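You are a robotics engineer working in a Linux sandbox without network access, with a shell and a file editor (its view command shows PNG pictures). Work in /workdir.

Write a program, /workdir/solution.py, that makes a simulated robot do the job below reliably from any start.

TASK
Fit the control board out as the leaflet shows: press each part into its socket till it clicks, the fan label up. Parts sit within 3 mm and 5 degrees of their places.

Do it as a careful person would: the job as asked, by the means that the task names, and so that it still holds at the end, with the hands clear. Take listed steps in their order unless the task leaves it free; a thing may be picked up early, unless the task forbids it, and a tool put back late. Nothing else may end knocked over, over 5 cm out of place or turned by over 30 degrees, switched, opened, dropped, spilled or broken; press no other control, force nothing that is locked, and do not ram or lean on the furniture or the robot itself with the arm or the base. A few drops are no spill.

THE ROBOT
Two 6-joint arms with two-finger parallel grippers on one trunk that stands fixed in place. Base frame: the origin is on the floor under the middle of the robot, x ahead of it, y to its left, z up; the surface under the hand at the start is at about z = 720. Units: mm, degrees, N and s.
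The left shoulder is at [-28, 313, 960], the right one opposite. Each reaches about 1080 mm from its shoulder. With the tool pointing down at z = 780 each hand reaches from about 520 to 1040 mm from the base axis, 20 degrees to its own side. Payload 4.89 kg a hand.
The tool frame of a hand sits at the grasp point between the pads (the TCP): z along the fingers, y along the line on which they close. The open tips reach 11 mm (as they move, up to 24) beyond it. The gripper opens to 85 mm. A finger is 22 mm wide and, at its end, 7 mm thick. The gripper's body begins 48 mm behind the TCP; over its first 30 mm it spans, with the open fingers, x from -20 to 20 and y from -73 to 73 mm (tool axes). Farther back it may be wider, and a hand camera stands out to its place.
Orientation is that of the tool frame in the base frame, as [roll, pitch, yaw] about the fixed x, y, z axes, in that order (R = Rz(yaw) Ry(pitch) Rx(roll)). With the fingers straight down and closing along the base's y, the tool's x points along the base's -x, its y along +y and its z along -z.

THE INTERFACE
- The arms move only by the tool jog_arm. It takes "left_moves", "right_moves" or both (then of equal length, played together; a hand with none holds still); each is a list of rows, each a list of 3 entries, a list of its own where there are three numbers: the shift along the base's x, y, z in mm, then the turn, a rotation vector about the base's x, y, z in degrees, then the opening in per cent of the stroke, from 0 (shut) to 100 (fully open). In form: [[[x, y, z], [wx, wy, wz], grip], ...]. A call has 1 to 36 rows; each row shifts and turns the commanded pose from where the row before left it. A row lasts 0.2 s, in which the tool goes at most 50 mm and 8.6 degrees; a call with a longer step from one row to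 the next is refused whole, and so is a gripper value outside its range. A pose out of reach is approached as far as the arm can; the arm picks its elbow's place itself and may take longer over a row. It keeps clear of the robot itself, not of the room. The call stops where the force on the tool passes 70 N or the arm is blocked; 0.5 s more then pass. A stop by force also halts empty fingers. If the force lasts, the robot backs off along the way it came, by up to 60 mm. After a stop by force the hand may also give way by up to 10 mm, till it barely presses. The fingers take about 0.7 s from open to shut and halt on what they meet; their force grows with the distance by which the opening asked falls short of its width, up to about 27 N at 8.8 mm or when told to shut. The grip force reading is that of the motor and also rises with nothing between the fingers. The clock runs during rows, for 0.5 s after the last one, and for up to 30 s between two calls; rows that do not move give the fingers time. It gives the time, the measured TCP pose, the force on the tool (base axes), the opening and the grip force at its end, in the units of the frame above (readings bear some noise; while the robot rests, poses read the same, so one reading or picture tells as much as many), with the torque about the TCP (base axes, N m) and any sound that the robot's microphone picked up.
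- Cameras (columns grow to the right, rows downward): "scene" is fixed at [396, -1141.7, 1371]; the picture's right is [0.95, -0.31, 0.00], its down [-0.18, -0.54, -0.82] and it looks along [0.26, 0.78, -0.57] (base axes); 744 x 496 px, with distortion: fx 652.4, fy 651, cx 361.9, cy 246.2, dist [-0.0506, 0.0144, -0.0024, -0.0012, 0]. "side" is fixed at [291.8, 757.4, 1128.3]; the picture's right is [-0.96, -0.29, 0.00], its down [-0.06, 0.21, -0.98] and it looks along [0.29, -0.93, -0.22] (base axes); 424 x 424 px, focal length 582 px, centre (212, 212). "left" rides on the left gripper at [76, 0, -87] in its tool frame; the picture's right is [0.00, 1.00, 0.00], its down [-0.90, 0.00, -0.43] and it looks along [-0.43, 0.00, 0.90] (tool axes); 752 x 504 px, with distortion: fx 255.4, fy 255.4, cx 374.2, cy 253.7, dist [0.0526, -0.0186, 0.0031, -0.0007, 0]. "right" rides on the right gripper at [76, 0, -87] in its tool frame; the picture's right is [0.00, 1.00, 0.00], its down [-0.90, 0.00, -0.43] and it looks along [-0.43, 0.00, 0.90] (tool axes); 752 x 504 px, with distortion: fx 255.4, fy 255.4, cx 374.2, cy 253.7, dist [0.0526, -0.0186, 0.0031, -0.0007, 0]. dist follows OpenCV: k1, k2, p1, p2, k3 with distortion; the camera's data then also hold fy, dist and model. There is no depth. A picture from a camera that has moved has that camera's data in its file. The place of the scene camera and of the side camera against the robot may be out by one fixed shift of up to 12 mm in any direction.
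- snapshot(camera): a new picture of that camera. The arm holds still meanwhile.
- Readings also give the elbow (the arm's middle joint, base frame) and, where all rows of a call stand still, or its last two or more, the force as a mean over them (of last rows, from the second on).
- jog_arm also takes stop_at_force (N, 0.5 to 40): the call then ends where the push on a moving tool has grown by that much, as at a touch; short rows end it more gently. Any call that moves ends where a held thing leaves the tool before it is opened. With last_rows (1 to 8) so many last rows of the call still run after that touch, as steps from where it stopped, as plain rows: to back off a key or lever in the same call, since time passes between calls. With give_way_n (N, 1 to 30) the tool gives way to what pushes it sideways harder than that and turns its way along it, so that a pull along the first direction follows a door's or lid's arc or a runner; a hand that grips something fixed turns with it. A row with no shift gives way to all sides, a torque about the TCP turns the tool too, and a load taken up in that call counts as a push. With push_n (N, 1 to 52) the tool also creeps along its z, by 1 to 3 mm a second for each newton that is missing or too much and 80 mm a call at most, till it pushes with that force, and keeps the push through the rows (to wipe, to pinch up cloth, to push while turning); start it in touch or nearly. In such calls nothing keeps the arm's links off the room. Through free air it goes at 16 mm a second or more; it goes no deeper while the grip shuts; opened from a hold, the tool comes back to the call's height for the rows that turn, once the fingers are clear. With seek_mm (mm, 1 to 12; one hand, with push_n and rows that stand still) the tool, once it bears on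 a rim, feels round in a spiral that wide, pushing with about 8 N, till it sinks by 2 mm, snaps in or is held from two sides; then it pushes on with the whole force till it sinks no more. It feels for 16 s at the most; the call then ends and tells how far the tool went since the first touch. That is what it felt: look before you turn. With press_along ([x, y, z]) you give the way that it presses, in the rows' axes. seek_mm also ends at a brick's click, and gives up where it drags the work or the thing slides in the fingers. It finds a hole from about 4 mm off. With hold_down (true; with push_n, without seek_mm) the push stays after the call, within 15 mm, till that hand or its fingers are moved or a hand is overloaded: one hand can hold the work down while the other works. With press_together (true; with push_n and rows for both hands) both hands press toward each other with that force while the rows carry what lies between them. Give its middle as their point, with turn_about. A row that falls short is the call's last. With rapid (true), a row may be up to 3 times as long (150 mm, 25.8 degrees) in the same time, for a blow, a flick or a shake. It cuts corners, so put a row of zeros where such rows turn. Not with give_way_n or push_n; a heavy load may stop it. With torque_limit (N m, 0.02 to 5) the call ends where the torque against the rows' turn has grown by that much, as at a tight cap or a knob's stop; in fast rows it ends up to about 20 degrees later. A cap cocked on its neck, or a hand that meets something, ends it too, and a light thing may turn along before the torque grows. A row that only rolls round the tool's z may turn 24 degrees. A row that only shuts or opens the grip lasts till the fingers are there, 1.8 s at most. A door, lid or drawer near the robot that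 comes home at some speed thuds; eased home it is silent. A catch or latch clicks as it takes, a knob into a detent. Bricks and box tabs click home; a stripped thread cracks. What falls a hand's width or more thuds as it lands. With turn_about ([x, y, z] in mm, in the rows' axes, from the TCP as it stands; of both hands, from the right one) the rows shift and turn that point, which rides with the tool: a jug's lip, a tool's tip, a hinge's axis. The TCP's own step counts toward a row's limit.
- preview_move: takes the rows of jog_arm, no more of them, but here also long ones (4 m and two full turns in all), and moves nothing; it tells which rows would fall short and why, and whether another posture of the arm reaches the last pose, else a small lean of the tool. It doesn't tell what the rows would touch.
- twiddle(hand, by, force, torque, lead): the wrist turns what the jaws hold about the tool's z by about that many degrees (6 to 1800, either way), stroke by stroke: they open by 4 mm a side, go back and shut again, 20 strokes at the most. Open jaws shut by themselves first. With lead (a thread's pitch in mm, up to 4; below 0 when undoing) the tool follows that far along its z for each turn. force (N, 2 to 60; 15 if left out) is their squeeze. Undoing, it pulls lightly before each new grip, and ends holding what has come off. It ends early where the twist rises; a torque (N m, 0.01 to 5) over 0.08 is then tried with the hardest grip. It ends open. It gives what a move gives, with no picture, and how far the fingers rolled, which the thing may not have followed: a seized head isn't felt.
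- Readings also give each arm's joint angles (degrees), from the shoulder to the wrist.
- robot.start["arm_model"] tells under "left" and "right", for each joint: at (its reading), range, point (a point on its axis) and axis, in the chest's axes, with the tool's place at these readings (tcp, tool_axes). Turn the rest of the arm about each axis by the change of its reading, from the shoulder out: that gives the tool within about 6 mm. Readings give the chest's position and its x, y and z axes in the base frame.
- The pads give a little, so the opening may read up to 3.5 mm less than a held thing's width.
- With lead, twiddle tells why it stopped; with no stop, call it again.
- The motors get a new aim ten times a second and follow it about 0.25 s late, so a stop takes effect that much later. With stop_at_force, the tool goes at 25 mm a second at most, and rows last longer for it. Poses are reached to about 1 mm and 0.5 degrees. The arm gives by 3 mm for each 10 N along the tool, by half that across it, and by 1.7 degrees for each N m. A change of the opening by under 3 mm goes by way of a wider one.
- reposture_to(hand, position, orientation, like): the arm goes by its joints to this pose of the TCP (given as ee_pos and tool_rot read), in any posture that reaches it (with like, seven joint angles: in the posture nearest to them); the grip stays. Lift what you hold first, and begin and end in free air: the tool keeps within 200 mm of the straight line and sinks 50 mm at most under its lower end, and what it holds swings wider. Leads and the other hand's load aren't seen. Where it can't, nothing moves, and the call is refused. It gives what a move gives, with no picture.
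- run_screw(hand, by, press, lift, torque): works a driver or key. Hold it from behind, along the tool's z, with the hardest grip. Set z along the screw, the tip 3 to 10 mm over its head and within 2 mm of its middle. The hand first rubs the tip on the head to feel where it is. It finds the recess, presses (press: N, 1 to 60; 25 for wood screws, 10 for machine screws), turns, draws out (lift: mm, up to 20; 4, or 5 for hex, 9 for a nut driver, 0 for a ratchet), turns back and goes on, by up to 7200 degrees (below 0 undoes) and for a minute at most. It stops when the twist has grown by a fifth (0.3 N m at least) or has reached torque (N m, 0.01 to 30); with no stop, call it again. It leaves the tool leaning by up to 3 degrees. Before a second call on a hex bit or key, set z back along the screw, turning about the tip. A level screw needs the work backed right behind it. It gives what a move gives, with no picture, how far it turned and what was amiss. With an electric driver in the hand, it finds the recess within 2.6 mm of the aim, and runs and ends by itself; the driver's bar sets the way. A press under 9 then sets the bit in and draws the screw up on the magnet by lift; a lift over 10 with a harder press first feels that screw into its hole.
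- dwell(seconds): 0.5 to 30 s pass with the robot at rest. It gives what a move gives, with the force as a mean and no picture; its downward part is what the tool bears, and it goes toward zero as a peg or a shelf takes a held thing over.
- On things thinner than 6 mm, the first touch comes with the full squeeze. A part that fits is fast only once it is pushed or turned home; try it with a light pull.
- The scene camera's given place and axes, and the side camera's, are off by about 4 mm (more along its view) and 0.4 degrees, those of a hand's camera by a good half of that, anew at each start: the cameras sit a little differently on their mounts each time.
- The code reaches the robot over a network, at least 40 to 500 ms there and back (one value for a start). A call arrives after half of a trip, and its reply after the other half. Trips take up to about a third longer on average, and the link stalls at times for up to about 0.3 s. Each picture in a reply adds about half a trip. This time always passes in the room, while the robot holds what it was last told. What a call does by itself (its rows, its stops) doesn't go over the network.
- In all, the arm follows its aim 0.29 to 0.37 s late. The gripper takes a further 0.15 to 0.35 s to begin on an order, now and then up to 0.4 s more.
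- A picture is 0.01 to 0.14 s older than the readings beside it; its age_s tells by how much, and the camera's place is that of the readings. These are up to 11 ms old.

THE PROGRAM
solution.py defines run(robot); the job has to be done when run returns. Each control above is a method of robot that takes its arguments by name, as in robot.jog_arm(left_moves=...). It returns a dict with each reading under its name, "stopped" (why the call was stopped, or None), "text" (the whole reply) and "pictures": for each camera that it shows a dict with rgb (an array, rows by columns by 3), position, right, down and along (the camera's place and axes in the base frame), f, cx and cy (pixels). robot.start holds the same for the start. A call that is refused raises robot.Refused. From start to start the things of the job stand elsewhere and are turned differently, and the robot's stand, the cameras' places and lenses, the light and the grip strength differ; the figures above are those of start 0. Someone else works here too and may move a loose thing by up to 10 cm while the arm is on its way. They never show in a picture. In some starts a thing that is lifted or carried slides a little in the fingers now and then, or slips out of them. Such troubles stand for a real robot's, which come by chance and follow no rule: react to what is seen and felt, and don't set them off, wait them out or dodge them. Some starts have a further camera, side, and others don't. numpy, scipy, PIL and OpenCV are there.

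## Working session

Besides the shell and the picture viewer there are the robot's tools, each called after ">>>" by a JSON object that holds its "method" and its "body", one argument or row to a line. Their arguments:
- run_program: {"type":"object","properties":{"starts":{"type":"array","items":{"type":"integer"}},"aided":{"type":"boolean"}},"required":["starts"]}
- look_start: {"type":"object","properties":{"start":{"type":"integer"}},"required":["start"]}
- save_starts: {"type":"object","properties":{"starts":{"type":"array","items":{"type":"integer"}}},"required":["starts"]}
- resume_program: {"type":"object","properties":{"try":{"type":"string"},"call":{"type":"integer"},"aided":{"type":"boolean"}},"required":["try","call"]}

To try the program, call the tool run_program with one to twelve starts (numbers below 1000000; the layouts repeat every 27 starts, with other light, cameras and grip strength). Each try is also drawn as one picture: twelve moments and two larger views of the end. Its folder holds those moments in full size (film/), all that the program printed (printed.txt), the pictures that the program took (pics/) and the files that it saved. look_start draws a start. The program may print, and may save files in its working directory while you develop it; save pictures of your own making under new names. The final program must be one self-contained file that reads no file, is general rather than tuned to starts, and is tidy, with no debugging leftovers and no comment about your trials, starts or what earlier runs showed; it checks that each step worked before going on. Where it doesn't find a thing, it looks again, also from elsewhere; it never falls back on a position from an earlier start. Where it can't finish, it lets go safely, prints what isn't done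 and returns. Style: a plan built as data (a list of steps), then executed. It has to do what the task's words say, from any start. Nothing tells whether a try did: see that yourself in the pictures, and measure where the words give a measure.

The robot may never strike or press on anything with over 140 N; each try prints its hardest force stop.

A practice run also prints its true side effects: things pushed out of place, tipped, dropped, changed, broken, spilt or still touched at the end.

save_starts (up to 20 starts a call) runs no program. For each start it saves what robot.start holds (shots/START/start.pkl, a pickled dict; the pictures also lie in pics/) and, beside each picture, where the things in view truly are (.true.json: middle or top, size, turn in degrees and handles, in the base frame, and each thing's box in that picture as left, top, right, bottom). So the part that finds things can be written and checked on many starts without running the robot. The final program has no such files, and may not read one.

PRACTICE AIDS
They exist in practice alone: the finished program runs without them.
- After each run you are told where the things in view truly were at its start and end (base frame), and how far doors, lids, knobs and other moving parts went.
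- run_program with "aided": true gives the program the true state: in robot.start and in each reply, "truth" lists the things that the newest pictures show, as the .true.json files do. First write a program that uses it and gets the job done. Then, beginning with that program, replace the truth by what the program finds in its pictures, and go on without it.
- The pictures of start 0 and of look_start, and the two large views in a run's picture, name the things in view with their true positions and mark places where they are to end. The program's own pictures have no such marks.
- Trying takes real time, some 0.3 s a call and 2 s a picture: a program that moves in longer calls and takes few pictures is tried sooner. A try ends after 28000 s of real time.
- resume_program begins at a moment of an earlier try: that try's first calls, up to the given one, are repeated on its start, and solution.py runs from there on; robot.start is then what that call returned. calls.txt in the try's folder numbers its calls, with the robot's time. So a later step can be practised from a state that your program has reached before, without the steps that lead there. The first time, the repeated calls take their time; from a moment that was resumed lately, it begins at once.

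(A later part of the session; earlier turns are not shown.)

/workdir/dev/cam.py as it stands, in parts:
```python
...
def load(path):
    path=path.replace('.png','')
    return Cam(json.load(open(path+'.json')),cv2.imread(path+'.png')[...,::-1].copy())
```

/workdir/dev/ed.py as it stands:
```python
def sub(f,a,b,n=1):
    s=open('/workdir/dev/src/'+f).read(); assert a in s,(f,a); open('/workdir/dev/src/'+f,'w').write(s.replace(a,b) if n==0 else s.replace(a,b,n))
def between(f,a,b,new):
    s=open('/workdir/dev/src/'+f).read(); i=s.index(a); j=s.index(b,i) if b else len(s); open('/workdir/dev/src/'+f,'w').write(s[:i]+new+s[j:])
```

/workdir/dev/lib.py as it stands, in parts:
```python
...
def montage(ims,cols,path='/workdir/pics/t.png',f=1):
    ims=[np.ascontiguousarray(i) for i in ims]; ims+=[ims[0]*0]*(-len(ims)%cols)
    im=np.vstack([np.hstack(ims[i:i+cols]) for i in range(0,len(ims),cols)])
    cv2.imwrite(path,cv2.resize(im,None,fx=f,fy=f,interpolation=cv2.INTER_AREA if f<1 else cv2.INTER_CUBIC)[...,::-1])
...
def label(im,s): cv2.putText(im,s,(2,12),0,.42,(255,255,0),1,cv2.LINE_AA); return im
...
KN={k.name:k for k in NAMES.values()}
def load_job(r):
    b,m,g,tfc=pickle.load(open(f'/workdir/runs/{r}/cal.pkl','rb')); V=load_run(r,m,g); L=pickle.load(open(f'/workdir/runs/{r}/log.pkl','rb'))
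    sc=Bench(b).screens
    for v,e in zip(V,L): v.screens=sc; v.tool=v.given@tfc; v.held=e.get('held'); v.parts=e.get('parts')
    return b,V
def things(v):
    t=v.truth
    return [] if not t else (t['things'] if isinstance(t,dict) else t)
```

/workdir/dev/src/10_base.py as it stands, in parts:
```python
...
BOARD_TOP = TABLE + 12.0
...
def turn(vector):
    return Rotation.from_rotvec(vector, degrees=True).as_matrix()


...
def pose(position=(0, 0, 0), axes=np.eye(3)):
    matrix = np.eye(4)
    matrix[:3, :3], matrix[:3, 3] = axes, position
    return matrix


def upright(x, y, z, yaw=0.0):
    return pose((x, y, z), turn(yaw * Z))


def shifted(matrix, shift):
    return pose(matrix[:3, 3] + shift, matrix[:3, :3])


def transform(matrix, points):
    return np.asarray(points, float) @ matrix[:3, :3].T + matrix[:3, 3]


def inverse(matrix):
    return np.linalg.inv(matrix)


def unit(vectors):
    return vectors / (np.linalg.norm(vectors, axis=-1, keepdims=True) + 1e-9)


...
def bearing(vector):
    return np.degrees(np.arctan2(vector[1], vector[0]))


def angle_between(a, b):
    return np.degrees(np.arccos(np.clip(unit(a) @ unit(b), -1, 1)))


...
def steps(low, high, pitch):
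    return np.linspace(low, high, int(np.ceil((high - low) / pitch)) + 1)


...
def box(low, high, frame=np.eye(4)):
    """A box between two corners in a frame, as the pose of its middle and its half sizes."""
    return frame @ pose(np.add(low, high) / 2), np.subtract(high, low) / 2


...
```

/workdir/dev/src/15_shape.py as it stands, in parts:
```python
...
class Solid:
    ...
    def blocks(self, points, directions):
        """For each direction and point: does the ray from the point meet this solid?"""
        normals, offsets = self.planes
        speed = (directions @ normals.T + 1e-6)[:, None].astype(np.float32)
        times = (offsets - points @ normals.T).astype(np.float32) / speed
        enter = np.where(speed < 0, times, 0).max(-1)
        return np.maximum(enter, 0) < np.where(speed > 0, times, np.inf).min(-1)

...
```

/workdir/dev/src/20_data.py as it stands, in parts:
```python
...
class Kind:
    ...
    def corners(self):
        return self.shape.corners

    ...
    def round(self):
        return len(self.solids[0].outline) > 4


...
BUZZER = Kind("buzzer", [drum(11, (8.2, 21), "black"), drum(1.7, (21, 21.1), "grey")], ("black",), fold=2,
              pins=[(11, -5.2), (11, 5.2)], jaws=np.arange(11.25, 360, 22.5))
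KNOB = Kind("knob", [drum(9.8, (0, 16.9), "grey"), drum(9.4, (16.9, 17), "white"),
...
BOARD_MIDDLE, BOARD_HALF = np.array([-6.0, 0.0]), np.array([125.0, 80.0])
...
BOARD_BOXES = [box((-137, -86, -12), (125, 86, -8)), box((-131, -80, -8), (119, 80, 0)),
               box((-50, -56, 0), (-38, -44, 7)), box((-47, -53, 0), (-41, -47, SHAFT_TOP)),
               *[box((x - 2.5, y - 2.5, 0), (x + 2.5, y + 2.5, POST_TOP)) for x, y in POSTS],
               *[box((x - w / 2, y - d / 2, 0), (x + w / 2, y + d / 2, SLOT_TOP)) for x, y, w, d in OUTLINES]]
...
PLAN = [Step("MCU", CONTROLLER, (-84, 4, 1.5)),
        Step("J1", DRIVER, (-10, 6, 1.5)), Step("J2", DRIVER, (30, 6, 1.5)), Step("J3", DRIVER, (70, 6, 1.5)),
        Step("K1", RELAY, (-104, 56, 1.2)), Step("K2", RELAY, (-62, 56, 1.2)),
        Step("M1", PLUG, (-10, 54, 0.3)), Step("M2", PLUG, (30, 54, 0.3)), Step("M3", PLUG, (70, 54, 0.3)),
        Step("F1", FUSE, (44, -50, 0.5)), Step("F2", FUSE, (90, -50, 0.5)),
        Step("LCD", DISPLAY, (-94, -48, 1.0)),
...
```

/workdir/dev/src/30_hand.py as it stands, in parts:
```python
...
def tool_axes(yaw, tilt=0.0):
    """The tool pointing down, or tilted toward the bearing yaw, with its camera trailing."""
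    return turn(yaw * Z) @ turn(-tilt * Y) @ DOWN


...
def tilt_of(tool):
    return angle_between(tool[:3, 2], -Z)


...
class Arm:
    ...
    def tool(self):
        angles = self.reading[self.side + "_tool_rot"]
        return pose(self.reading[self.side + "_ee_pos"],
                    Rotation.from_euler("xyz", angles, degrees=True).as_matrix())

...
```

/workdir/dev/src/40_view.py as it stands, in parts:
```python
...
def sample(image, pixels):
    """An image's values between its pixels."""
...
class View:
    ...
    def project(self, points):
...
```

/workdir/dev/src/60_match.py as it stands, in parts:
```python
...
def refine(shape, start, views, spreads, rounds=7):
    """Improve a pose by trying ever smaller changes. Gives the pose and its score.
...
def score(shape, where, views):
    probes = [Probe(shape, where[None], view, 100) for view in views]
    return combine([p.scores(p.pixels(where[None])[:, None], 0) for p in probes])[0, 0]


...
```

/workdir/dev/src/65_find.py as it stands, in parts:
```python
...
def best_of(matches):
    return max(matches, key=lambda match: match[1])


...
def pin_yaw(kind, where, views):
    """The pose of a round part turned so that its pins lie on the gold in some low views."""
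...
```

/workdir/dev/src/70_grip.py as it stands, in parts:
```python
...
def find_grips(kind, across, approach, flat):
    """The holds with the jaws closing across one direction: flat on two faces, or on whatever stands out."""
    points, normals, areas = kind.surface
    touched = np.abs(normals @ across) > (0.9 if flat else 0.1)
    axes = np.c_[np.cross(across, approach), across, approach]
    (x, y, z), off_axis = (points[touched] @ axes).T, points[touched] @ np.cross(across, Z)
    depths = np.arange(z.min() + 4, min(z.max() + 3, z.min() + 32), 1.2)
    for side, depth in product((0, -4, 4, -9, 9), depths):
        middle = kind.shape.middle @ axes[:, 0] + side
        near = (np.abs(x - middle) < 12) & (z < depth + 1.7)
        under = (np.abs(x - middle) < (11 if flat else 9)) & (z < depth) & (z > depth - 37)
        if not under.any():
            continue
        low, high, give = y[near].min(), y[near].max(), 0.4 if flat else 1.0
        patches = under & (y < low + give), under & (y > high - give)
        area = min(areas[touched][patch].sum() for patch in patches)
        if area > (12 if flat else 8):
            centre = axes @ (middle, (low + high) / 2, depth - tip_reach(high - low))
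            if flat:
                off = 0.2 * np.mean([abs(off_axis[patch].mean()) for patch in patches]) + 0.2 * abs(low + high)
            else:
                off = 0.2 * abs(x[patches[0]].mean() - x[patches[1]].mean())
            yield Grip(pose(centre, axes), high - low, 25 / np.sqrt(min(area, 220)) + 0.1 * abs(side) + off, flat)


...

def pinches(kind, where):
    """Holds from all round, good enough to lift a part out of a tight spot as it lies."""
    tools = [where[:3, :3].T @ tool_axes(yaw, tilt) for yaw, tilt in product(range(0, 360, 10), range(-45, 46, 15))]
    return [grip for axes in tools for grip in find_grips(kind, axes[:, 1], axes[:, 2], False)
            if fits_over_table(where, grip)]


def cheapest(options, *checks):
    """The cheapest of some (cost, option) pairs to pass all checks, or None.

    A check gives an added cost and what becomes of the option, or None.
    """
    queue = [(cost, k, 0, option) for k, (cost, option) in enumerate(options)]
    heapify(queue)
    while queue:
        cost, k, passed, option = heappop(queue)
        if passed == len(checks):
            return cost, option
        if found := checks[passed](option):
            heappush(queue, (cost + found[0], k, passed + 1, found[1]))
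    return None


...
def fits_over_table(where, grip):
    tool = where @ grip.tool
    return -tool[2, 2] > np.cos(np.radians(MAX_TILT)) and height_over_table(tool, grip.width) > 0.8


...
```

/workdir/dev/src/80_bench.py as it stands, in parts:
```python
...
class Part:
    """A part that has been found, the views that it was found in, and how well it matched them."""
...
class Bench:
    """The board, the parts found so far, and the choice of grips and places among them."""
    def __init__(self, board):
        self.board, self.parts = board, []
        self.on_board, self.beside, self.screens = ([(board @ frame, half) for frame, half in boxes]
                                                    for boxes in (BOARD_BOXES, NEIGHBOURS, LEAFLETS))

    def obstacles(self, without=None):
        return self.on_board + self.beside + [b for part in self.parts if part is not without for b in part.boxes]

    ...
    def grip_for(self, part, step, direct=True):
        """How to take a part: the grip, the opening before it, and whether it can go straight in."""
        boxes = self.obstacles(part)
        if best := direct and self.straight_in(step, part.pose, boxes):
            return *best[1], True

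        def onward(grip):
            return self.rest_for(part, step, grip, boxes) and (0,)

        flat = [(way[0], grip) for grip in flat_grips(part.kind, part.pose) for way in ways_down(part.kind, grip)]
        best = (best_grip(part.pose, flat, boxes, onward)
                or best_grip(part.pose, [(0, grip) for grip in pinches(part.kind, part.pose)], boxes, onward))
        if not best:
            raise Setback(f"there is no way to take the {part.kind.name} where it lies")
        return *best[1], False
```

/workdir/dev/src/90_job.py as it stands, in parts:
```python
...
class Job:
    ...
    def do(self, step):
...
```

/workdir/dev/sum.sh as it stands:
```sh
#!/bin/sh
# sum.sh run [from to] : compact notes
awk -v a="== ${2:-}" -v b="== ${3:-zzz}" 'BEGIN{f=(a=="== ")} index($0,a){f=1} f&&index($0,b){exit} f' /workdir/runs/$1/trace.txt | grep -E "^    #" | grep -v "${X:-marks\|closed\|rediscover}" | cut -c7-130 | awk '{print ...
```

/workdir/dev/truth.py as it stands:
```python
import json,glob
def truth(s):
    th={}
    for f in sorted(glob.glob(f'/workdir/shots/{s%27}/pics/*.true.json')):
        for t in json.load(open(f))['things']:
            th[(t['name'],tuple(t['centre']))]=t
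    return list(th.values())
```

```bash
cd /workdir/dev; grep -n "def pin_yaw" -A28 src_v1/*.py | cut -d- -f3- | head -50; grep -n "def low_view" -A22 src_v1/*.py | cut -d- -f3-; cat > g2.py <<'EOF'
from lib import *
D=[]
for r in ['018_start2','019_start1','019_start3','019_start6','020_start5']:
    b,V=load_job(r)
    for i,v in enumerate(V[:-1]):
        w=V[i+1]
        if abs(tilt_of(v.tool)-45)<2 and abs(tilt_of(w.tool)-45)<2 and not v.held and not w.held:
            bz=[p for p in v.parts if p[0]=='buzzer']
            if bz and np.linalg.norm(bz[0][1][:3,3]+48*Z-v.tool[:3,3])<6 and np.linalg.norm(bz[0][1][:3,3]+48*Z-w.tool[:3,3])<6:
                t=[x for x in things(v) if x['name']=='buzzer'][0]
                for u in (v,w): u.contrasts={}
                D.append((r,[v,w],bz[0][1],t))
                print(r,v.n,t['centre'],bz[0][1][:3,3],t['yaw'],bearing(pin_yaw(BUZZER,bz[0][1],[v,w])[:,0]))
pickle.dump(D,open('/tmp/BZ.pkl','wb'))
ims=[]
for r,vs,T,t in D:
    for v in vs:
        Tt=upright(*T[:3,3],t['yaw'])
        c=v.project(transform(Tt,(0,0,6))); f=7; size=330
        im=cv2.warpAffine(v.rgb,np.array([[f,0,size/2-c[0]*f],[0,f,size/2-c[1]*f]]),(size,size),flags=cv2.INTER_CUBIC); im=(255*(im/255.)**.7).astype(np.uint8)
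        for y in (-5.2,5.2):
            for x in np.linspace(-5.5,5.5,5):
                p=(v.project(transform(Tt,(x,y,0)))-c)*f+size/2; cv2.circle(im,(int(p[0]),int(p[1])),2,(255,0,255),-1)
        ims.append(label(np.ascontiguousarray(im[::-1,::-1]),f'{r} {t["yaw"]}'))
montage(ims,4)
EOF
python3 g2.py
```

```text
src_v1/65_find.py:109:def pin_yaw(kind, where, views):
    """The pose of a round part turned so that its pins lie on the gold in some low views."""
    pins = np.array([(x, y, z) for length, y in kind.pins for x in np.linspace(-0.5, 0.5, 5) * length
                     for z in (0.7, 1.5, 2.3, 3.1, 3.9)])
    golds = [np.log(view.colour[..., 0] / view.colour[..., 2]) for view in views]

    def gold_at(yaw):
        turned, total = where @ upright(0, 0, 0, yaw), 0
        for view, gold in zip(views, golds):
            sight = unit(transform(inverse(turned), view.eye) - 2 * Z)
            seen = ~kind.solids[0].blocks(pins, sight[None])[0]
            total += sample(gold, view.project(transform(turned, pins[seen]))).mean()
        return total

    yaws = np.arange(0, 180, 1.0)
    return where @ upright(0, 0, 0, yaws[np.argmax([gold_at(yaw) for yaw in yaws])])


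src_v1/80_bench.py:108:    def low_viewpoints(self, part):
        """Two free poses, well apart, from which the camera sees under a standing part."""
        boxes, foot = self.obstacles(part), part.pose[:3, 3]

        def check(yaw):
            tool = pose(foot + 48 * Z, tool_axes(yaw, 45))
            sight = np.linspace(foot + 3 * Z, transform(tool, CAMERA_PLACE), 30)
            return clearance(tool, STROKE, boxes) > 6 and gaps(sight, boxes).min() > 3 and (0, tool)

        free = [(yaw, found[1]) for yaw in range(-135, 136, 15) if (found := check(yaw))]
        pairs = [(abs(b - a - 60) + 0.1 * abs(a + b), [one, other])
                 for (a, one), (b, other) in product(free, repeat=2) if 30 <= b - a <= 150]
        return cheapest(pairs)[1] if pairs else []

    def seat_for(self, step, grip, boxes):
        """The best of the socket's equal seats for a part so held, as (cost, seat), or None."""
        def check(seat):
            tool = seat @ grip.tool
            sagged = pose(tool[:3, 3], turn(0.25 * swing(-Z, tool[:3, 2])) @ tool[:3, :3])
            tools = [tool, shifted(sagged, 5 * Z), backed(tool, 25), shifted(tool, 15 * Z)]
            return crowding(tools, grip.width + RELEASE, boxes, seat)

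        seats = [self.board @ upright(*step.place, yaw) for yaw in np.arange(0, 360, 360 / step.kind.fold)]
018_start2 705 [764.0, -680.0, 730.0] [ 763.37 -679.38  720.  ] -74.0 134.91089831928764
018_start2 794 [592.0, -683.0, 730.0] [ 591.45 -681.78  720.  ] 86.0 89.06822017530824
019_start1 337 [697.0, -592.0, 730.0] [ 696.49 -591.89  720.  ] -179.0 7.504437505799083
019_start3 377 [831.0, -590.0, 730.0] [ 831.24 -589.27  720.  ] 171.0 161.87940268527836
019_start6 389 [549.0, -797.0, 730.0] [ 549.09 -796.17  720.  ] 31.0 25.73902510153136
019_start6 410 [550.0, -796.0, 730.0] [ 549.16 -795.66  720.  ] 22.0 30.41969359817529
020_start5 316 [419.0, -523.0, 730.0] [ 418.42 -522.42  720.  ] 76.0 78.55844085660662
```

View /workdir/pics/t.png

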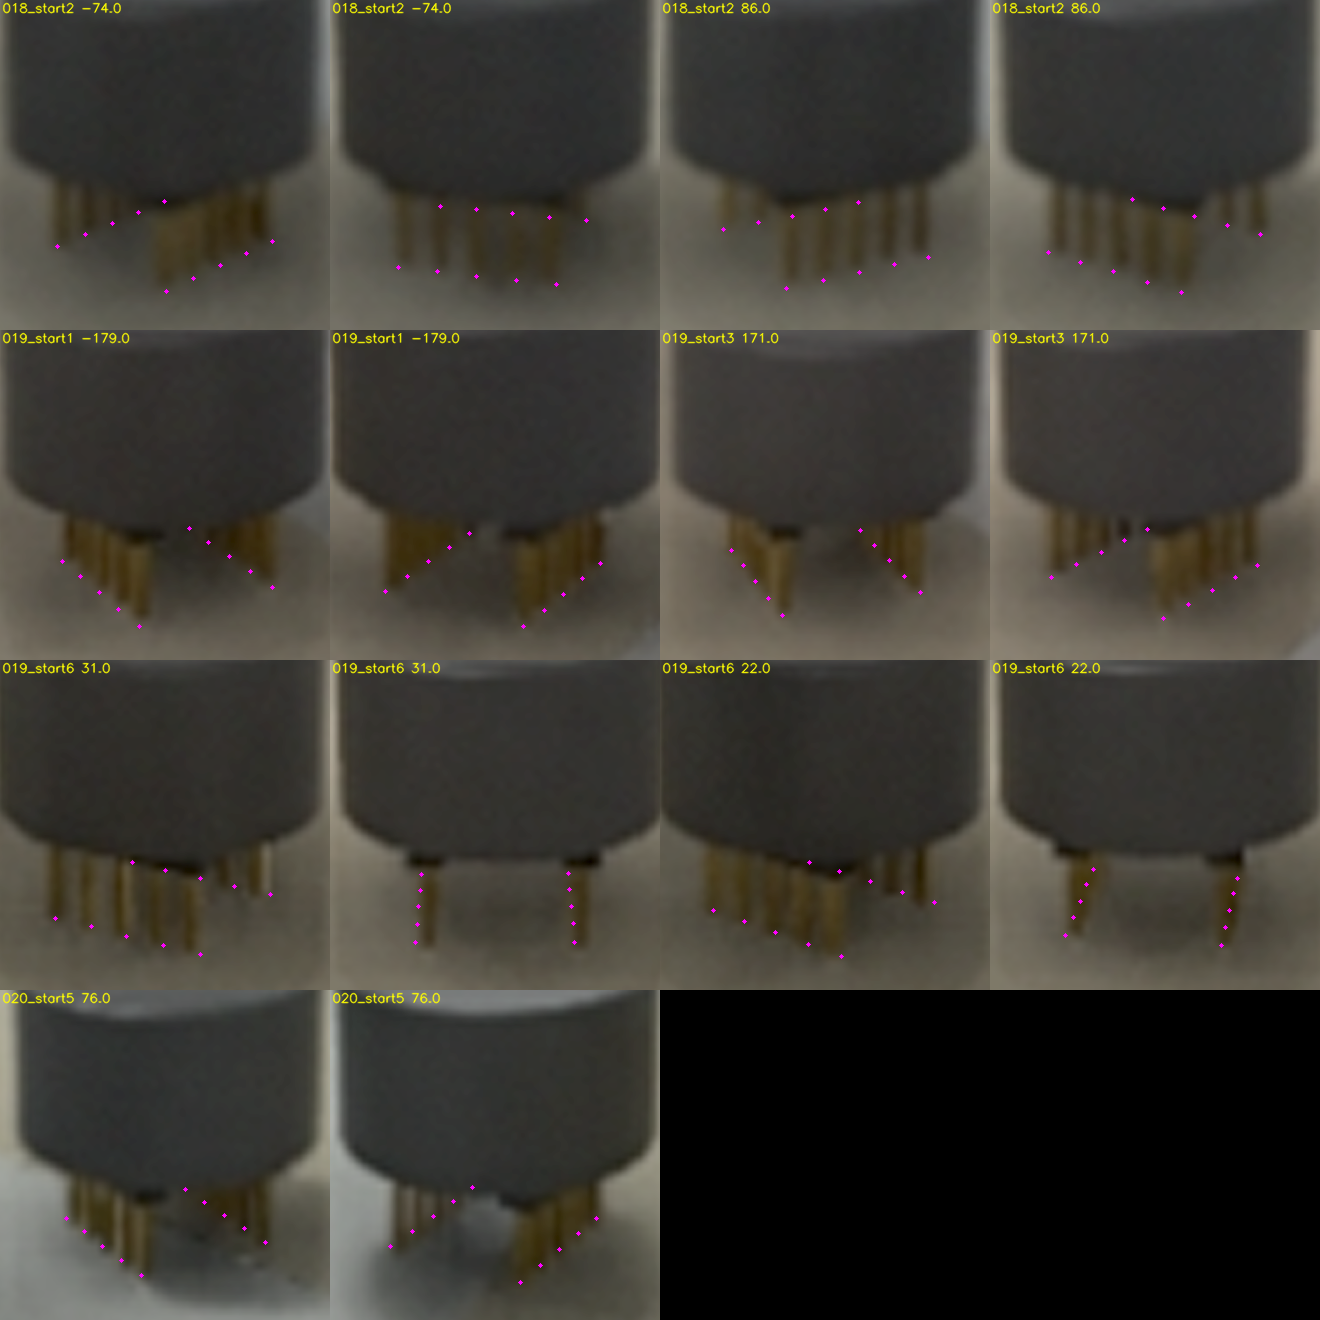

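```bash
cd /workdir/dev; cat > g3.py <<'EOF'
from lib import *
D=pickle.load(open('/tmp/BZ.pkl','rb'))
def pin_yaw2(kind, where, views, L=10.2, blur=2.0, mode=0, top=5.7):
    pins = np.array([(x, y, z) for length, y in kind.pins for x in np.linspace(-0.5, 0.5, 5) * L
                     for z in steps(0.2, top, 0.2)])
    yaws = np.arange(0, 180, 1.0)
    def fits(view):
        middle = view.project(transform(where, 2 * Z))
        grid = np.stack(np.meshgrid(steps(-24, 24, 0.5), steps(-16, 16, 0.5)), -1)
        red, green, blue = np.moveaxis(sample(view.colour, middle + grid), -1, 0)
        gold = [np.log(red / blue), np.log(np.minimum(red,green) / blue), red-blue, np.log(red*green/blue**2)][mode]
        for yaw in yaws:
            turned = where @ upright(0, 0, 0, yaw)
            sight = unit(transform(inverse(turned), view.eye) - 2 * Z)
            seen = pins[~kind.solids[0].blocks(pins, sight[None])[0]]
            columns, rows = (view.project(transform(turned, seen)) - middle).T
            model = np.histogram2d(rows, columns, (steps(-13, 13, 0.5), steps(-21, 21, 0.5)))[0]
            model = cv2.GaussianBlur(np.minimum(cv2.dilate(model,np.ones((2,2))),1), (0, 0), blur)
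            yield cv2.matchTemplate(gold, model.astype(np.float32), cv2.TM_CCOEFF_NORMED).max()
    F=np.array([list(fits(v)) for v in views]); t=F.sum(0)
    return where @ upright(0, 0, 0, yaws[t.argmax()]), F
for mode in range(4):
  for L,blur in ((10.2,1.5),(10.2,2.5),(11,1.5),(9.6,1.5)):
    E=[];S=[];E1=[]
    for r,vs,T,t in D:
        w,F=pin_yaw2(BUZZER,T,vs,L,blur,mode); E.append((bearing(w[:,0])-t['yaw']+90)%180-90); S.append(F.mean(0).max())
        E1+=[(bearing(T[:,0])+f.argmax()-t['yaw']+90)%180-90 for f in F]
    print(mode,L,blur,np.round(E,1),np.round(np.mean(S),3),np.round(np.min(S),2),np.round(E1).astype(int))
EOF
python3 g3.py
```

```text
0 10.2 1.5 [4.9 1.1 0.5 2.9 0.7 0.4 1.6] 0.821 0.75 [ 9  5  1  1 -2  5  3  7  1  8  2 -2 -2  2]
0 10.2 2.5 [ 0.9  1.1 -1.5  2.9  0.7  2.4  1.6] 0.903 0.88 [ 0 -2  1  1 -2  1  3  3  1  1  2  0  1  2]
0 11 1.5 [  6.9  -0.9   0.5   4.9 -10.3   2.4  -0.4] 0.776 0.69 [  9  -9  10  -8  -5   6  -2   7 -10   8  -8   0  -1   3]
0 9.6 1.5 [ 3.9  1.1 -0.5  1.9  1.7  0.4  0.6] 0.833 0.76 [ 0  4  1  1 -2  2  2  3  2  8  2 -3 -1  1]
1 10.2 1.5 [4.9 1.1 0.5 2.9 0.7 2.4 1.6] 0.816 0.74 [ 9 -4  1  1 -2  5  1  7  2  8  2 -2 -2  2]
1 10.2 2.5 [0.9 1.1 0.5 2.9 0.7 2.4 1.6] 0.895 0.87 [ 0  1  1  1 -2  1  3  3  1  1  2  2  1  2]
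1 11 1.5 [  6.9  -0.9  -1.5   4.9 -10.3   2.4   2.6] 0.772 0.68 [  9  -9  10  -8  -5   6  -2   8 -10   2  -8   2  -1   6]
1 9.6 1.5 [ 3.9  1.1 -0.5  1.9  1.7  0.4  0.6] 0.828 0.75 [ 0  4  0  2 -1  2  2  3  2  1  2  0 -1  1]
2 10.2 1.5 [ 4.9  1.1  0.5  3.9 -0.3  0.4 -1.4] 0.662 0.51 [  9  -2   0   1   1   1   4   7   0 -10   0   0   0   2]
2 10.2 2.5 [-0.1  1.1  0.5  1.9 -0.3  0.4  0.6] 0.738 0.62 [ 0 -2  0  1  1  1  4  2  1 -1  0  0  1 -1]
2 11 1.5 [ 3.9 -0.9  0.5  2.9 -9.3 -3.6 -1.4] 0.645 0.49 [ 9 -6 12 -8 -5  5  0  5 -9 10 -4  0 -1  3]
2 9.6 1.5 [ 6.9  3.1  1.5  2.9  2.7 -0.6 -1.4] 0.662 0.5 [ 7  4  0  3  0  2  4  3  3 11 -1 -2 -1 -1]
3 10.2 1.5 [4.9 1.1 0.5 2.9 0.7 2.4 1.6] 0.82 0.75 [ 9  5  1  1 -2  5  3  7  2  8  2 -2 -2  2]
3 10.2 2.5 [ 0.9  1.1 -1.5  2.9  0.7  2.4  1.6] 0.901 0.87 [ 0 -4  1  1 -2  1  3  3  1  1  2  2  1  2]
3 11 1.5 [  6.9  -0.9  -1.5   4.9 -10.3   2.4   2.6] 0.775 0.69 [  9  -9  10  -8  -5   6  -2   8 -10   2  -8   0  -1   3]
3 9.6 1.5 [ 3.9  1.1 -0.5  1.9  1.7  0.4  0.6] 0.832 0.76 [ 0  4  1  1 -2  2  2  3  2  1  2  0 -1  1]
```

```bash
cd /workdir/dev; cat > g3.py <<'EOF'
from lib import *
D=pickle.load(open('/tmp/BZ.pkl','rb'))
def pin_yaw2(kind, where, views, L=10.2, blur=1.2, Yy=5.2, mode=0,z0=0.3):
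    pins = np.array([(x, y, z) for y in (-Yy,Yy) for x in np.linspace(-0.5, 0.5, 5) * L
                     for z in steps(z0, 5.7, 0.4)])
    yaws = np.arange(0, 180, 1.0)
    columns, rows = steps(-21, 21, 0.5), steps(-13, 13, 0.5)
    def fits(view):
        middle = view.project(transform(where, 2 * Z))
        grid = np.stack(np.meshgrid(steps(-24, 24, 0.5), steps(-16, 16, 0.5)), -1)
        red, green, blue = np.moveaxis(sample(view.colour, middle + grid), -1, 0)
        gold = [np.log(red / blue), np.log(np.minimum(red,green) / blue), red-blue, -np.log(blue)][mode]
        for yaw in yaws:
            turned = where @ upright(0, 0, 0, yaw)
            sight = unit(transform(inverse(turned), view.eye) - 2 * Z)
            seen = pins[~kind.solids[0].blocks(pins, sight[None])[0]]
            u, v = (view.project(transform(turned, seen)) - middle).T
            model = np.exp(-.5*((rows[:,None]-v)/blur)**2) @ np.exp(-.5*((u[:,None]-columns)/blur)**2)
            model = 1-np.exp(-model/(sat*blur))
            yield cv2.matchTemplate(gold, model.astype(np.float32), cv2.TM_CCOEFF_NORMED).max()
    F=np.array([list(fits(v)) for v in views]); t=F.sum(0)
    return where @ upright(0, 0, 0, yaws[t.argmax()]), F
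for sat,L,blur,Yy,mode,z0 in [(100,10,1.3,5.2,0,.3),(4,10,1.3,5.2,0,.3),(2,10,1.3,5.2,0,.3),(4,10,1.0,5.2,0,.3),(4,10,1.7,5.2,0,.3),(4,9.6,1.3,5.2,0,.3),(4,10.4,1.3,5.2,0,.3),(4,10,1.3,5.0,0,.3),(4,10,1.3,5.4,0,.3),(4,10,1.3,5.2,1,.3),(4,10,1.3,5.2,2,.3),(4,10,1.3,5.2,0,.8),(4,10,1.3,5.2,0,0)]:
    E=[];S=[];E1=[]
    for r,vs,T,t in D:
        w,F=pin_yaw2(BUZZER,T,vs,L,blur,Yy,mode,z0); E.append((bearing(w[:,0])-t['yaw']+90)%180-90); S.append(F.mean(0).max())
        E1+=[(bearing(T[:,0])+f.argmax()-t['yaw']+90)%180-90 for f in F]
    print(sat,L,blur,Yy,mode,z0,np.round(E,1),np.round(np.mean(S),3),np.round(np.min(S),2),np.round(E1).astype(int))
EOF
python3 g3.py
```

```text
100 10 1.3 5.2 0 0.3 [ 0.9  1.1  0.5  0.9  0.7  0.4 -0.4] 0.904 0.88 [ 1 -1  1  1  1  2  3  1  2  0  1 -1  2  0]
4 10 1.3 5.2 0 0.3 [ 0.9  1.1  0.5  0.9  0.7  2.4 -0.4] 0.902 0.87 [ 1 -1  1  1  1  2  1  1  2  0  1  4 -1  0]
2 10 1.3 5.2 0 0.3 [ 0.9  1.1  1.5  0.9 -0.3  2.4 -0.4] 0.891 0.86 [ 1  1  0  4  1  2  1  1  2  0  2  4 -1  0]
4 10 1.0 5.2 0 0.3 [ 1.9  1.1  0.5  0.9  0.7  1.4 -0.4] 0.882 0.84 [1 2 1 1 1 2 2 1 2 0 1 0 2 0]
4 10 1.7 5.2 0 0.3 [ 0.9  1.1  1.5  0.9 -0.3  2.4 -0.4] 0.895 0.86 [ 1 -1  0  1  1  2  1  1 -1  0  2  4 -1  0]
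4 9.6 1.3 5.2 0 0.3 [-0.1  1.1  0.5  1.9  1.7  2.4  0.6] 0.904 0.88 [ 0  2  0  2  1  1  1 -1  2  0  2  2  1  1]
4 10.4 1.3 5.2 0 0.3 [0.9 1.1 0.5 0.9 0.7 0.4 0.6] 0.894 0.86 [ 1 -2  1  0 -1  4  0  1  1  0  0  4 -1  1]
4 10 1.3 5.0 0 0.3 [ 0.9  1.1 -0.5 -0.1 -0.3  0.4  0.6] 0.912 0.88 [ 1  2  1  0 -1  3  0  0  1  0  0  4  0  1]
4 10 1.3 5.4 0 0.3 [-0.1  2.1  1.5  0.9  2.7  3.4 -0.4] 0.884 0.85 [ 0  0  0  2  0  2  3 -1  3  0  3  3  0  0]
4 10 1.3 5.2 1 0.3 [ 0.9  1.1  1.5  0.9  0.7  2.4 -0.4] 0.892 0.86 [ 1  1  0  1  1  2  1  1  2  0  2  4 -1  0]
4 10 1.3 5.2 2 0.3 [ 0.9  2.1  1.5  0.9 -0.3  0.4 -0.4] 0.733 0.62 [ 1  1  2  0  2  2  1  1  0 -1  0 -1  1 -2]
4 10 1.3 5.2 0 0.8 [ 0.9  1.1 -1.5  0.9  0.7  1.4 -0.4] 0.904 0.87 [ 0 -1  0  1 -1  0  3  1  2  0  1  5  1  0]
4 10 1.3 5.2 0 0 [1.9 2.1 1.5 0.9 0.7 1.4 0.6] 0.898 0.87 [ 2  1  1  2 -1  2  2  1  3  0  1  1 -1  1]
```

```bash
cd /workdir/dev; python3 - <<'EOF'
from ed import *
between('65_find.py','def pin_yaw',None,'''def pin_yaw(kind, where, views):
    """The pose of a round part turned so that its pins lie on the gold in some low views, and how well they do."""
    pins = np.array([(x, y, z) for length, y in kind.pins
                     for x, z in product(steps(-length / 2, length / 2, 2.5), steps(0.3, 5.7, 0.4))])
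    columns, rows = steps(-21, 21, 0.5), steps(-13, 13, 0.5)
    window = np.stack(np.meshgrid(steps(-24, 24, 0.5), steps(-16, 16, 0.5)), -1)

    def fit(turned, view):
        middle = view.project(transform(where, 2 * Z))
        red, _, blue = np.moveaxis(sample(view.colour, middle + window), -1, 0)
        sight = unit(transform(inverse(turned), view.eye) - 2 * Z)
        seen = pins[~kind.solids[0].blocks(pins, sight[None])[0]]
        across, down = (view.project(transform(turned, seen)) - middle).T
        model = np.exp(-0.3 * (rows[:, None] - down) ** 2) @ np.exp(-0.3 * (across[:, None] - columns) ** 2)
        return cv2.matchTemplate(np.log(red / blue), np.float32(model), cv2.TM_CCOEFF_NORMED).max()

    poses = [where @ upright(0, 0, 0, yaw) for yaw in range(180)]
    return best_of((turned, np.mean([fit(turned, view) for view in views])) for turned in poses)


''')
sub('20_data.py','pins=[(11, -5.2), (11, 5.2)]','pins=[(10, -5.1), (10, 5.1)]')
EOF
cat > g3.py <<'EOF'
from lib import *
D=pickle.load(open('/tmp/BZ.pkl','rb'))
for r,vs,T,t in D:
    t0=time.time(); w,s=pin_yaw(BUZZER,T,vs); print(r,round((bearing(w[:,0])-t['yaw']+90)%180-90,1),s,time.time()-t0, [round((bearing(pin_yaw(BUZZER,shifted(T,d),vs)[0][:,0])-t['yaw']+90)%180-90,1) for d in (X,-X,Y,-Y,Z,-Z)], pin_yaw(BUZZER,shifted(T,10*Z),vs)[1])
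EOF
python3 g3.py; ./sum.sh 019_start6 K1 M1
```

```text
018_start2 0.9 0.90675175 0.25316643714904785 [np.float64(0.9), np.float64(1.9), np.float64(0.9), np.float64(-0.1), np.float64(1.9), np.float64(0.9)] 0.14557274
018_start2 1.1 0.88306797 0.31629180908203125 [np.float64(2.1), np.float64(1.1), np.float64(2.1), np.float64(0.1), np.float64(1.1), np.float64(1.1)] 0.046948172
019_start1 1.5 0.9443027 0.26593875885009766 [np.float64(0.5), np.float64(-0.5), np.float64(0.5), np.float64(0.5), np.float64(0.5), np.float64(-1.5)] 0.20544559
019_start3 1.9 0.92547685 0.24893450736999512 [np.float64(0.9), np.float64(1.9), np.float64(2.9), np.float64(1.9), np.float64(1.9), np.float64(1.9)] 0.09087855
019_start6 0.7 0.9018973 0.28053855895996094 [np.float64(0.7), np.float64(0.7), np.float64(0.7), np.float64(-0.3), np.float64(0.7), np.float64(0.7)] 0.1611598
019_start6 0.4 0.9216601 0.28310728073120117 [np.float64(1.4), np.float64(0.4), np.float64(0.4), np.float64(0.4), np.float64(2.4), np.float64(1.4)] 0.19321503
020_start5 -0.4 0.8894876 0.27594900131225586 [np.float64(-0.4), np.float64(0.6), np.float64(-0.4), np.float64(-0.4), np.float64(-1.4), np.float64(-0.4)] 0.084249526
== K1 | confirm 0.6 0.6 0.3 | matches 0.700/0 0.700/180 | take relay [280.4 -554.5 732.5] w 24.0 37.0 tilt 15.0 False True | hold 0.6 0.7 [-1.8 -0. 2.4] -1.6 | put down [446.0 -859.8 750.0] 15.0 part tilt 0.01
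setback the relay slipped out of the fingers
guess [412.5 -805.2 732.5] 0.6 | found relay [412.5 -805.4 724.2] tilt 1.0 0.6 | confirm 0.6 0.6 0.3 | matches 0.665/1 0.471/180 | take relay [412.8 -805.4 724.2] w 24.0 37.0 tilt 1.0 True True | hold 0.5 0.6 [-1.7 -0. 2.9] 3.5 | hold 0.4 0.5 [1.1 0. 2.0] 5.3 | pressed [0. 3.6 -1.7] False | hold 0.5 0.5 [-1.8 -0. 4.4] 13.0 | pressed [-0.4 3.0 -1.5] False | put down [443.7 -855.7 755.9] 0.0 part tilt 0.01
guess [443.2 -855.6 732.5] 0.6 | found relay [443.2 -855.6 732.5] tilt 179.8 0.6 | confirm 0.6 0.6 0.6 | matches 0.598/1 0.430/180 0.574/2 | take relay [442.8 -855.0 732.5] w 24.0 37.0 tilt 44.8 False True | hold 0.6 0.6 [-0.5 -0. 0.7] 4.9 | put down [435.7 -841.8 745.5] 45.0 part tilt 90.00
guess [445.1 -855.3 729.5] 0.6 | found relay [445.1 -855.3 729.5] tilt 90.0 0.6 | confirm 0.7 0.6 0.1 | matches 0.688/0 0.445/90 0.666/1 | take relay [445.2 -855.4 729.5] w 24.0 37.0 tilt 45.0 False True | hold 0.7 0.8 [-0.4 -0. 0.2] -0.4 | put down [434.4 -839.6 751.0] 45.0 part tilt 0.01
guess [444.2 -856.3 732.5] 0.7 | found relay [444.2 -856.3 732.5] tilt 0.0 0.7 | confirm 0.6 0.7 0.3 | matches 0.708/1 0.713/179 | take relay [444.5 -856.3 732.5] w 24.0 37.0 tilt 0.0 True True | hold 0.7 0.7 [-1.7 -0. 2.6] 2.5 | hold 0.5 0.5 [-1.3 0. 1.8] 1.0 | pressed [0.2 -0.6 0.] True | seated 0.6 1.04
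== K2 | confirm 0.7 0.7 0.2 | matches 0.717/0 0.718/0 | take relay [694.5 -461.7 732.5] w 19.0 32.0 tilt 0.0 True True | hold 0.6 0.7 [-2.3 -0. 2.9] 3.1 | hold 0.3 0.5 [-1.3 0. 3.2] -0.6 | pressed [1.5 -0.4 -1.9] True | seated 0.6 0.30
```

```bash
cd /workdir; ls runs/019_start5 runs/019_start5/pics | head -20; ls runs/019_start5/pics | wc -l; cat runs/019_start5/printed.txt; python3 -c "import mujoco" ; python3 -c "import pybullet"; cat dev/f5.py; cat dev/f8.py | head -40
```

```text
runs/019_start5:
pics
printed.txt
solution.py

runs/019_start5/pics:
000_left.json
000_left.png
000_right.json
000_right.png
000_scene.json
000_scene.png
000_side.json
000_side.png
004_right.json
004_right.png
006_right.json
006_right.png
009_right.json
009_right.png
96
Not done: the terminal plug is not on M2: there is no way to take the terminal plug where it lies.
Not done: the terminal plug is not on M3: there is no way to take the terminal plug where it lies.
from lib import *
# righting feasibility for every rest of every kind at a free place
b=upright(733,-396,BOARD_TOP,-90); B=Bench(b)
for step in PLAN:
    k=step.kind
    if step is not [s for s in PLAN if s.kind is k][0]: continue
    for axes,m in k.rests:
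        t0=time.time(); T=resting(k,(560,-400),turn(25*Z)@axes); out=[]
        for it in range(4):
            if k.round and angle_between(T[:3,2],Z)>8: T=T@upright(0,0,0,bearing(T[2])+90-k.jaws[0])
            p=Part(k,T,1,[]); B.parts=[p]
            try: g,op,direct=B.grip_for(p,step)
            except Setback: out.append('NONE'); break
            if direct: out.append('in'); break
            R=B.rest_for(p,step,g,B.obstacles(p))[1]
            out.append(f"[{'F' if g.flat else 'P'} w{g.width:.0f} c{g.cost:.1f} {tilt_of(T@g.tool):.0f}>{tilt_of(R@g.tool):.0f} ->{angle_between(R[:3,2],Z):.0f}]")
            T=resting(k,transform(R,k.shape.middle),settled(k,R[:3,:3]))
        print(k.name[:8],round(angle_between(axes[2],Z)),round(bearing(axes[2])),' '.join(out),f'{time.time()-t0:.0f}s',flush=True)
from lib import *
b,V=load_job('017_start14')
ims=[]
sel=[V[4],V[7],V[10],[v for v in V[10:] if not v.held and v.opening>50 and v.opening<70][0]]
for v in sel:
    im=v.rgb.copy(); cs=cv2.findContours(v.free.astype(np.uint8),cv2.RETR_LIST,cv2.CHAIN_APPROX_NONE)[0]; cv2.drawContours(im,cs,-1,(255,0,255),1); ims.append(label(im,f'{v.opening}'))
montage(ims,2,f=.8)Traceback (most recent call last):
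  File "<string>", line 1, in <module>
    import pybullet
ModuleNotFoundError: No module named 'pybullet'
```

```bash
cd /workdir/dev; python3 -c "import mujoco; print(mujoco.__version__)"; cat > g4.py <<'EOF'
from lib import *
import mujoco
# my own drop model: board boxes + seated parts + one falling part
def q(R): x=Rotation.from_matrix(R).as_quat(); return f"{x[3]} {x[0]} {x[1]} {x[2]}"
def v(a): return ' '.join(f'{x/1000:.6f}' for x in a)
def geoms(k,T=np.eye(4)):
    out=[]
    for s in k.pieces:
        lo,hi=s.corners.min(0),s.corners.max(0); f,h=box(lo,hi,T)
        if h[2]<0.1: continue
        out.append(f'<geom type="cylinder" size="{h[0]/1000} {h[2]/1000}" pos="{v(f[:3,3])}" quat="{q(f[:3,:3])}"/>' if len(s.outline)>4 else f'<geom type="box" size="{v(h)}" pos="{v(f[:3,3])}" quat="{q(f[:3,:3])}"/>')
    return out
def world(i):
    fixed=[f'<geom type="box" size="{v(h-(1.2,1.2,0) if k>=8 else h)}" pos="{v(f[:3,3])}"/>' for k,(f,h) in enumerate(BOARD_BOXES)]
    for s in PLAN[:i]: fixed+=geoms(s.kind,upright(*s.place))
    return mujoco.MjModel.from_xml_string(f'<mujoco><option timestep="0.001" cone="elliptic"/><default><geom friction="0.6" solref="0.004 1" density="1200"/></default><worldbody><geom type="plane" size="1 1 1" pos="0 0 -0.012"/>{"".join(fixed)}<body><freejoint/>{"".join(geoms(PLAN[i].kind))}</body></worldbody></mujoco>')
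rng=np.random.default_rng(1); OUT=[]
for i,s in enumerate(PLAN):
    m=world(i)
    for n in range(16):
        d=mujoco.MjData(m); a=rng.uniform(0,2*np.pi); u=np.array([np.cos(a),np.sin(a)]); 
        p=np.array(s.place[:2])+u*rng.uniform(0,80); p=np.clip(p,(-125,-75),(115,75))
        d.qpos[:3]=np.r_[p,55+8]/1000; R=turn(rng.uniform(-60,60)*Z)@turn(rng.normal(0,12,3)); d.qpos[3:]=[float(x) for x in q(R).split()]
        d.qvel[:2]=-u*rng.uniform(0,.16); d.qvel[3:]=rng.normal(0,3,3)
        mujoco.mj_step(m,d,1500)
        T=pose(d.qpos[:3]*1000,Rotation.from_quat(np.r_[d.qpos[4:],d.qpos[3]]).as_matrix()); OUT.append((i,T))
pickle.dump(OUT,open('/tmp/drops.pkl','wb')); print(len(OUT), np.histogram([angle_between(T[:3,2],Z) for i,T in OUT],[0,5,20,70,110,160,181])[0], np.mean([(np.abs(T[:2,3]-BOARD_MIDDLE)<BOARD_HALF).all() for i,T in OUT]))
EOF
time python3 g4.py
cat > g5.py <<'EOF'
from lib import *
D=pickle.load(open('/tmp/drops.pkl','rb')); rng=np.random.default_rng(0); res=[]
a,n=int(sys.argv[1]),int(sys.argv[2])
for j,(i,T) in enumerate(D):
    bx=(rng.choice([583,633,683,733,783,883]),rng.choice([-346,-396,-446,-496,-596]))
    if j%n!=a: continue
    b=upright(*bx,BOARD_TOP,-90); B=Bench(b); step=PLAN[i]; k=step.kind
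    B.parts=[Part(s.kind,b@upright(*s.place),1,[],True) for s in PLAN[:i]]
    p=Part(k,b@T,1,[]); B.parts.append(p)
    if k.round and not p.standing: p.pose=p.pose@upright(0,0,0,bearing(p.pose[2])+90-k.jaws[0])
    t0=time.time()
    try: g,op,direct=B.grip_for(p,step); o='direct' if direct else 'flat' if g.flat else 'pinch'
    except Setback: o='NONE'
    res.append((j,o)); print(j,k.name,bx,T[:3,3].round(),round(angle_between(T[:3,2],Z)),o,round(time.time()-t0,1),flush=True)
EOF
(OMP_NUM_THREADS=1 timeout 560 python3 g5.py 0 2 > /tmp/g5a.txt &  OMP_NUM_THREADS=1 timeout 560 python3 g5.py 1 2 > /tmp/g5b.txt; wait); cat /tmp/g5[ab].txt | awk '{print $(NF-1)}' | sort | uniq -c; grep -h NONE /tmp/g5[ab].txt | sort -n
```

```text
3.10.0
256 [ 28   5  48 107  13  55] 0.7109375
      4 NONE
     41 direct
    102 flat
     11 pinch
57 motor driver (np.int64(883), np.int64(-496)) [43. 31. 13.] 109 NONE 26.1
102 terminal plug (np.int64(883), np.int64(-596)) [31. 44. 11.] 78 NONE 36.8
125 terminal plug (np.int64(633), np.int64(-396)) [31. 39.  8.] 90 NONE 69.5
150 fuse (np.int64(583), np.int64(-346)) [ 81. -26.   4.] 90 NONE 22.2
real	0m6.496s
user	0m6.372s
sys	0m0.137s
```

```bash
cd /workdir/dev; cat > g6.py <<'EOF'
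from lib import *
D=pickle.load(open('/tmp/drops.pkl','rb')); rng=np.random.default_rng(0)
def setup(j):
    rng=np.random.default_rng(0)
    for jj in range(j+1): bx=(rng.choice([583,633,683,733,783,883]),rng.choice([-346,-396,-446,-496,-596]))
    i,T=D[j]; b=upright(*bx,BOARD_TOP,-90); B=Bench(b); step=PLAN[i]; k=step.kind
    B.parts=[Part(s.kind,b@upright(*s.place),1,[],True) for s in PLAN[:i]]
    p=Part(k,b@T,1,[]); B.parts.append(p); return B,p,step
if __name__=='__main__':
  ims=[]
  for j in (57,102,125,150):
    B,p,step=setup(j); im=np.full((500,500,3),255,np.uint8); c=transform(inverse(B.board),p.middle)
    def dr(pts,col): 
        q=transform(inverse(B.board),pts); top=q[:,2].max(); h=cv2.convexHull(np.int32((q[:,:2]-c[:2])*(4,-4)+250)); cv2.polylines(im,[h],True,col,1); 
        return h,top
    for f,h in B.obstacles(p):
        if h.max()<100:
            hh,top=dr(transform(f,np.array(list(product((-1,1),repeat=3)))*h),(0,0,0))
    for s in p.kind.pieces: hh,top=dr(transform(p.pose,s.corners),(255,0,0))
    print(j,transform(inverse(B.board)@p.pose,p.kind.corners)[:,2].max(), p.pose[2,:3]); ims.append(im)
  montage(ims,2,f=.8)
EOF
python3 g6.py
```

```text
57 21.297921521309746 [ 0.   -0.95 -0.32]
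102 27.169986946199955 [ 0.48 -0.85  0.21]
125 15.997106002603314 [-0.  1.  0.]
150 8.995816735264086 [-0. -1.  0.]
```

View /workdir/pics/t.png

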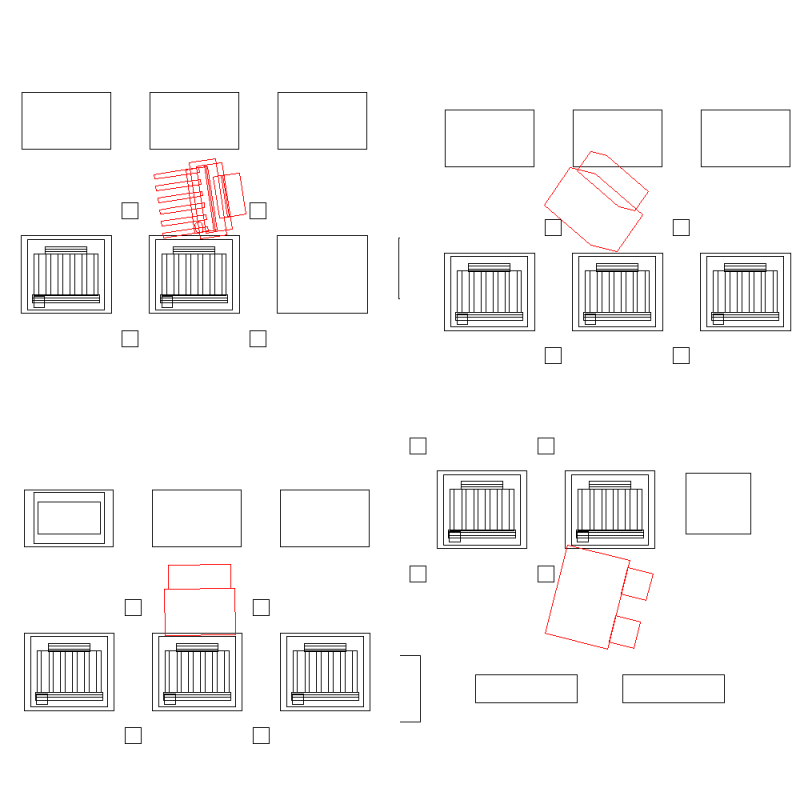

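```bash
cd /workdir/dev; python3 - <<'EOF'
from ed import *
sub('70_grip.py','product((0, -4, 4, -9, 9), depths)','product((0, -4, 4, -9, 9, -13, 13, -16, 16), depths)')
between('70_grip.py','def pinches','def cheapest','''def pinches(kind, where, chance):
    """Holds from random sides, good enough to lift a part out of a tight spot as it lies."""
    tools = [where[:3, :3].T @ tool_axes(yaw, tilt) @ turn(lean * X)
             for yaw, tilt, lean in chance.normal(0, (400, 22, 9), (200, 3))]
    return [grip for axes in tools for grip in find_grips(kind, axes[:, 1], axes[:, 2], False)
            if fits_over_table(where, grip)]


''')
sub('80_bench.py','self.board, self.parts = board, []','self.board, self.parts, self.chance = board, [], np.random.default_rng(0)')
sub('80_bench.py','pinches(part.kind, part.pose)]','pinches(part.kind, part.pose, self.chance)]')
EOF
cat > g7.py <<'EOF'
from g6 import *
for j in map(int,sys.argv[1:]):
    B,p,step=setup(j)
    for it in range(3):
        t0=time.time()
        try: g,op,direct=B.grip_for(p,step); o=('direct' if direct else 'flat' if g.flat else 'pinch',round(g.width,1),round(op-g.width,1),round(g.cost,1),round(tilt_of(p.pose@g.tool)))
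        except Setback: o='NONE'
        print(j,o,round(time.time()-t0),flush=True)
        if o[0] in('direct','flat'): break
EOF
(OMP_NUM_THREADS=1 timeout 560 python3 g7.py 57 102 &  OMP_NUM_THREADS=1 timeout 560 python3 g7.py 125 150; wait)
```

```text
125 ('flat', np.float64(19.5), np.float64(13.0), np.float64(7.4), 0) 10
57 NONE 23
150 NONE 21
57 ('pinch', np.float64(2.8), np.float64(13.0), np.float64(7.4), 6) 15
150 NONE 25
57 NONE 23
150 NONE 23
102 NONE 37
102 NONE 38
102 NONE 38
```

```bash
cd /workdir/dev; grep -n "chance" src/*.py; grep -n "pin_yaw" src/*.py; tail -2 /tmp/mon.txt
```

```text
src/60_match.py:82:    chance, best = np.random.default_rng(0), start
src/60_match.py:84:        changes = chance.normal(size=(25 * len(spreads), len(spreads))) @ spreads * 0.62 ** k
src/70_grip.py:59:def pinches(kind, where, chance):
src/70_grip.py:62:             for yaw, tilt, lean in chance.normal(0, (400, 22, 9), (200, 3))]
src/80_bench.py:39:        self.board, self.parts, self.chance = board, [], np.random.default_rng(0)
src/80_bench.py:213:                or best_grip(part.pose, [(0, grip) for grip in pinches(part.kind, part.pose, self.chance)], boxes, onward))
src/65_find.py:112:def pin_yaw(kind, where, views):
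src/90_job.py:155:                part.pose = pin_yaw(part.kind, part.pose, views)
03:06:54 273 16:root 13:root 
03:06:57 273 16:root 13:root 
```

```bash
cd /workdir/dev; cat > h2.py <<'EOF'
from lib import *
D=pickle.load(open('/tmp/D.pkl','rb'))
def sight(k,seen,view):
    x,y,z=view.tool[:3,:3].T; before=view.tool@seen
    w,val=refine(k.shape,before,[view],np.array([[*2*x,0,0,0],[*2*z,0,0,0]]))
    return inverse(view.tool)@w,val-score(k.shape,before,[view])
E=[]
for r,n,name,H,ref,v,d,tilt in D:
    k=KN[name]; a,_=sight(k,H,ref); b,g=sight(k,a,v); e=(b-a)[:3,3]
    E.append((g,e[0],e[2],d[0],d[2]))
    if g>0.06 or np.abs(d).max()>2: print(r,n,name,'gain %.2f'%g,e[[0,2]],'true',d[[0,2]],tilt)
E=np.array(E); print(np.std(E[:,1:],0),np.std(E[:,1]-E[:,3]))
EOF
python3 h2.py
```

```text
019_start1 284 fuse gain 0.08 [0.22 2.67] true [-0.56 -0.12] 1
019_start3 35 controller gain 0.22 [0.18 3.1 ] true [1.24 3.45] 0
019_start3 195 terminal plug gain 0.17 [ 1.08 -0.43] true [0.2  0.52] 0
019_start3 269 fuse gain 0.07 [-0.67 -0.22] true [-0.47  0.93] 2
019_start6 34 controller gain 0.11 [0.18 2.2 ] true [-0.18  2.59] 2
019_start6 131 relay gain 0.04 [0.24 3.06] true [-0.72 -7.94] 179
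019_start6 139 relay gain 0.08 [-1.86  4.77] true [-0.65 -8.35] 179
019_start6 223 relay gain 0.13 [-0.55  1.95] true [-0.35  1.56] 0
019_start6 340 fuse gain 0.08 [-1.44  1.13] true [-0.23 -1.31] 0
019_start6 377 radio gain 0.18 [-2.64  5.95] true [0.2 2.4] 0
020_start5 227 fuse gain 0.22 [ 2.94 -1.35] true [0.44 1.56] 0
018_start2 370 terminal plug gain 0.16 [0.07 1.59] true [-1.62  0.97] 0
018_start2 474 terminal plug gain 0.10 [ 2.53 -2.37] true [-1.84  1.04] 1
018_start2 519 fuse gain 0.09 [ 1.44 -3.56] true [-0.51  0.04] 0
[0.99 1.57 0.68 1.47] 1.1849588949782461
```

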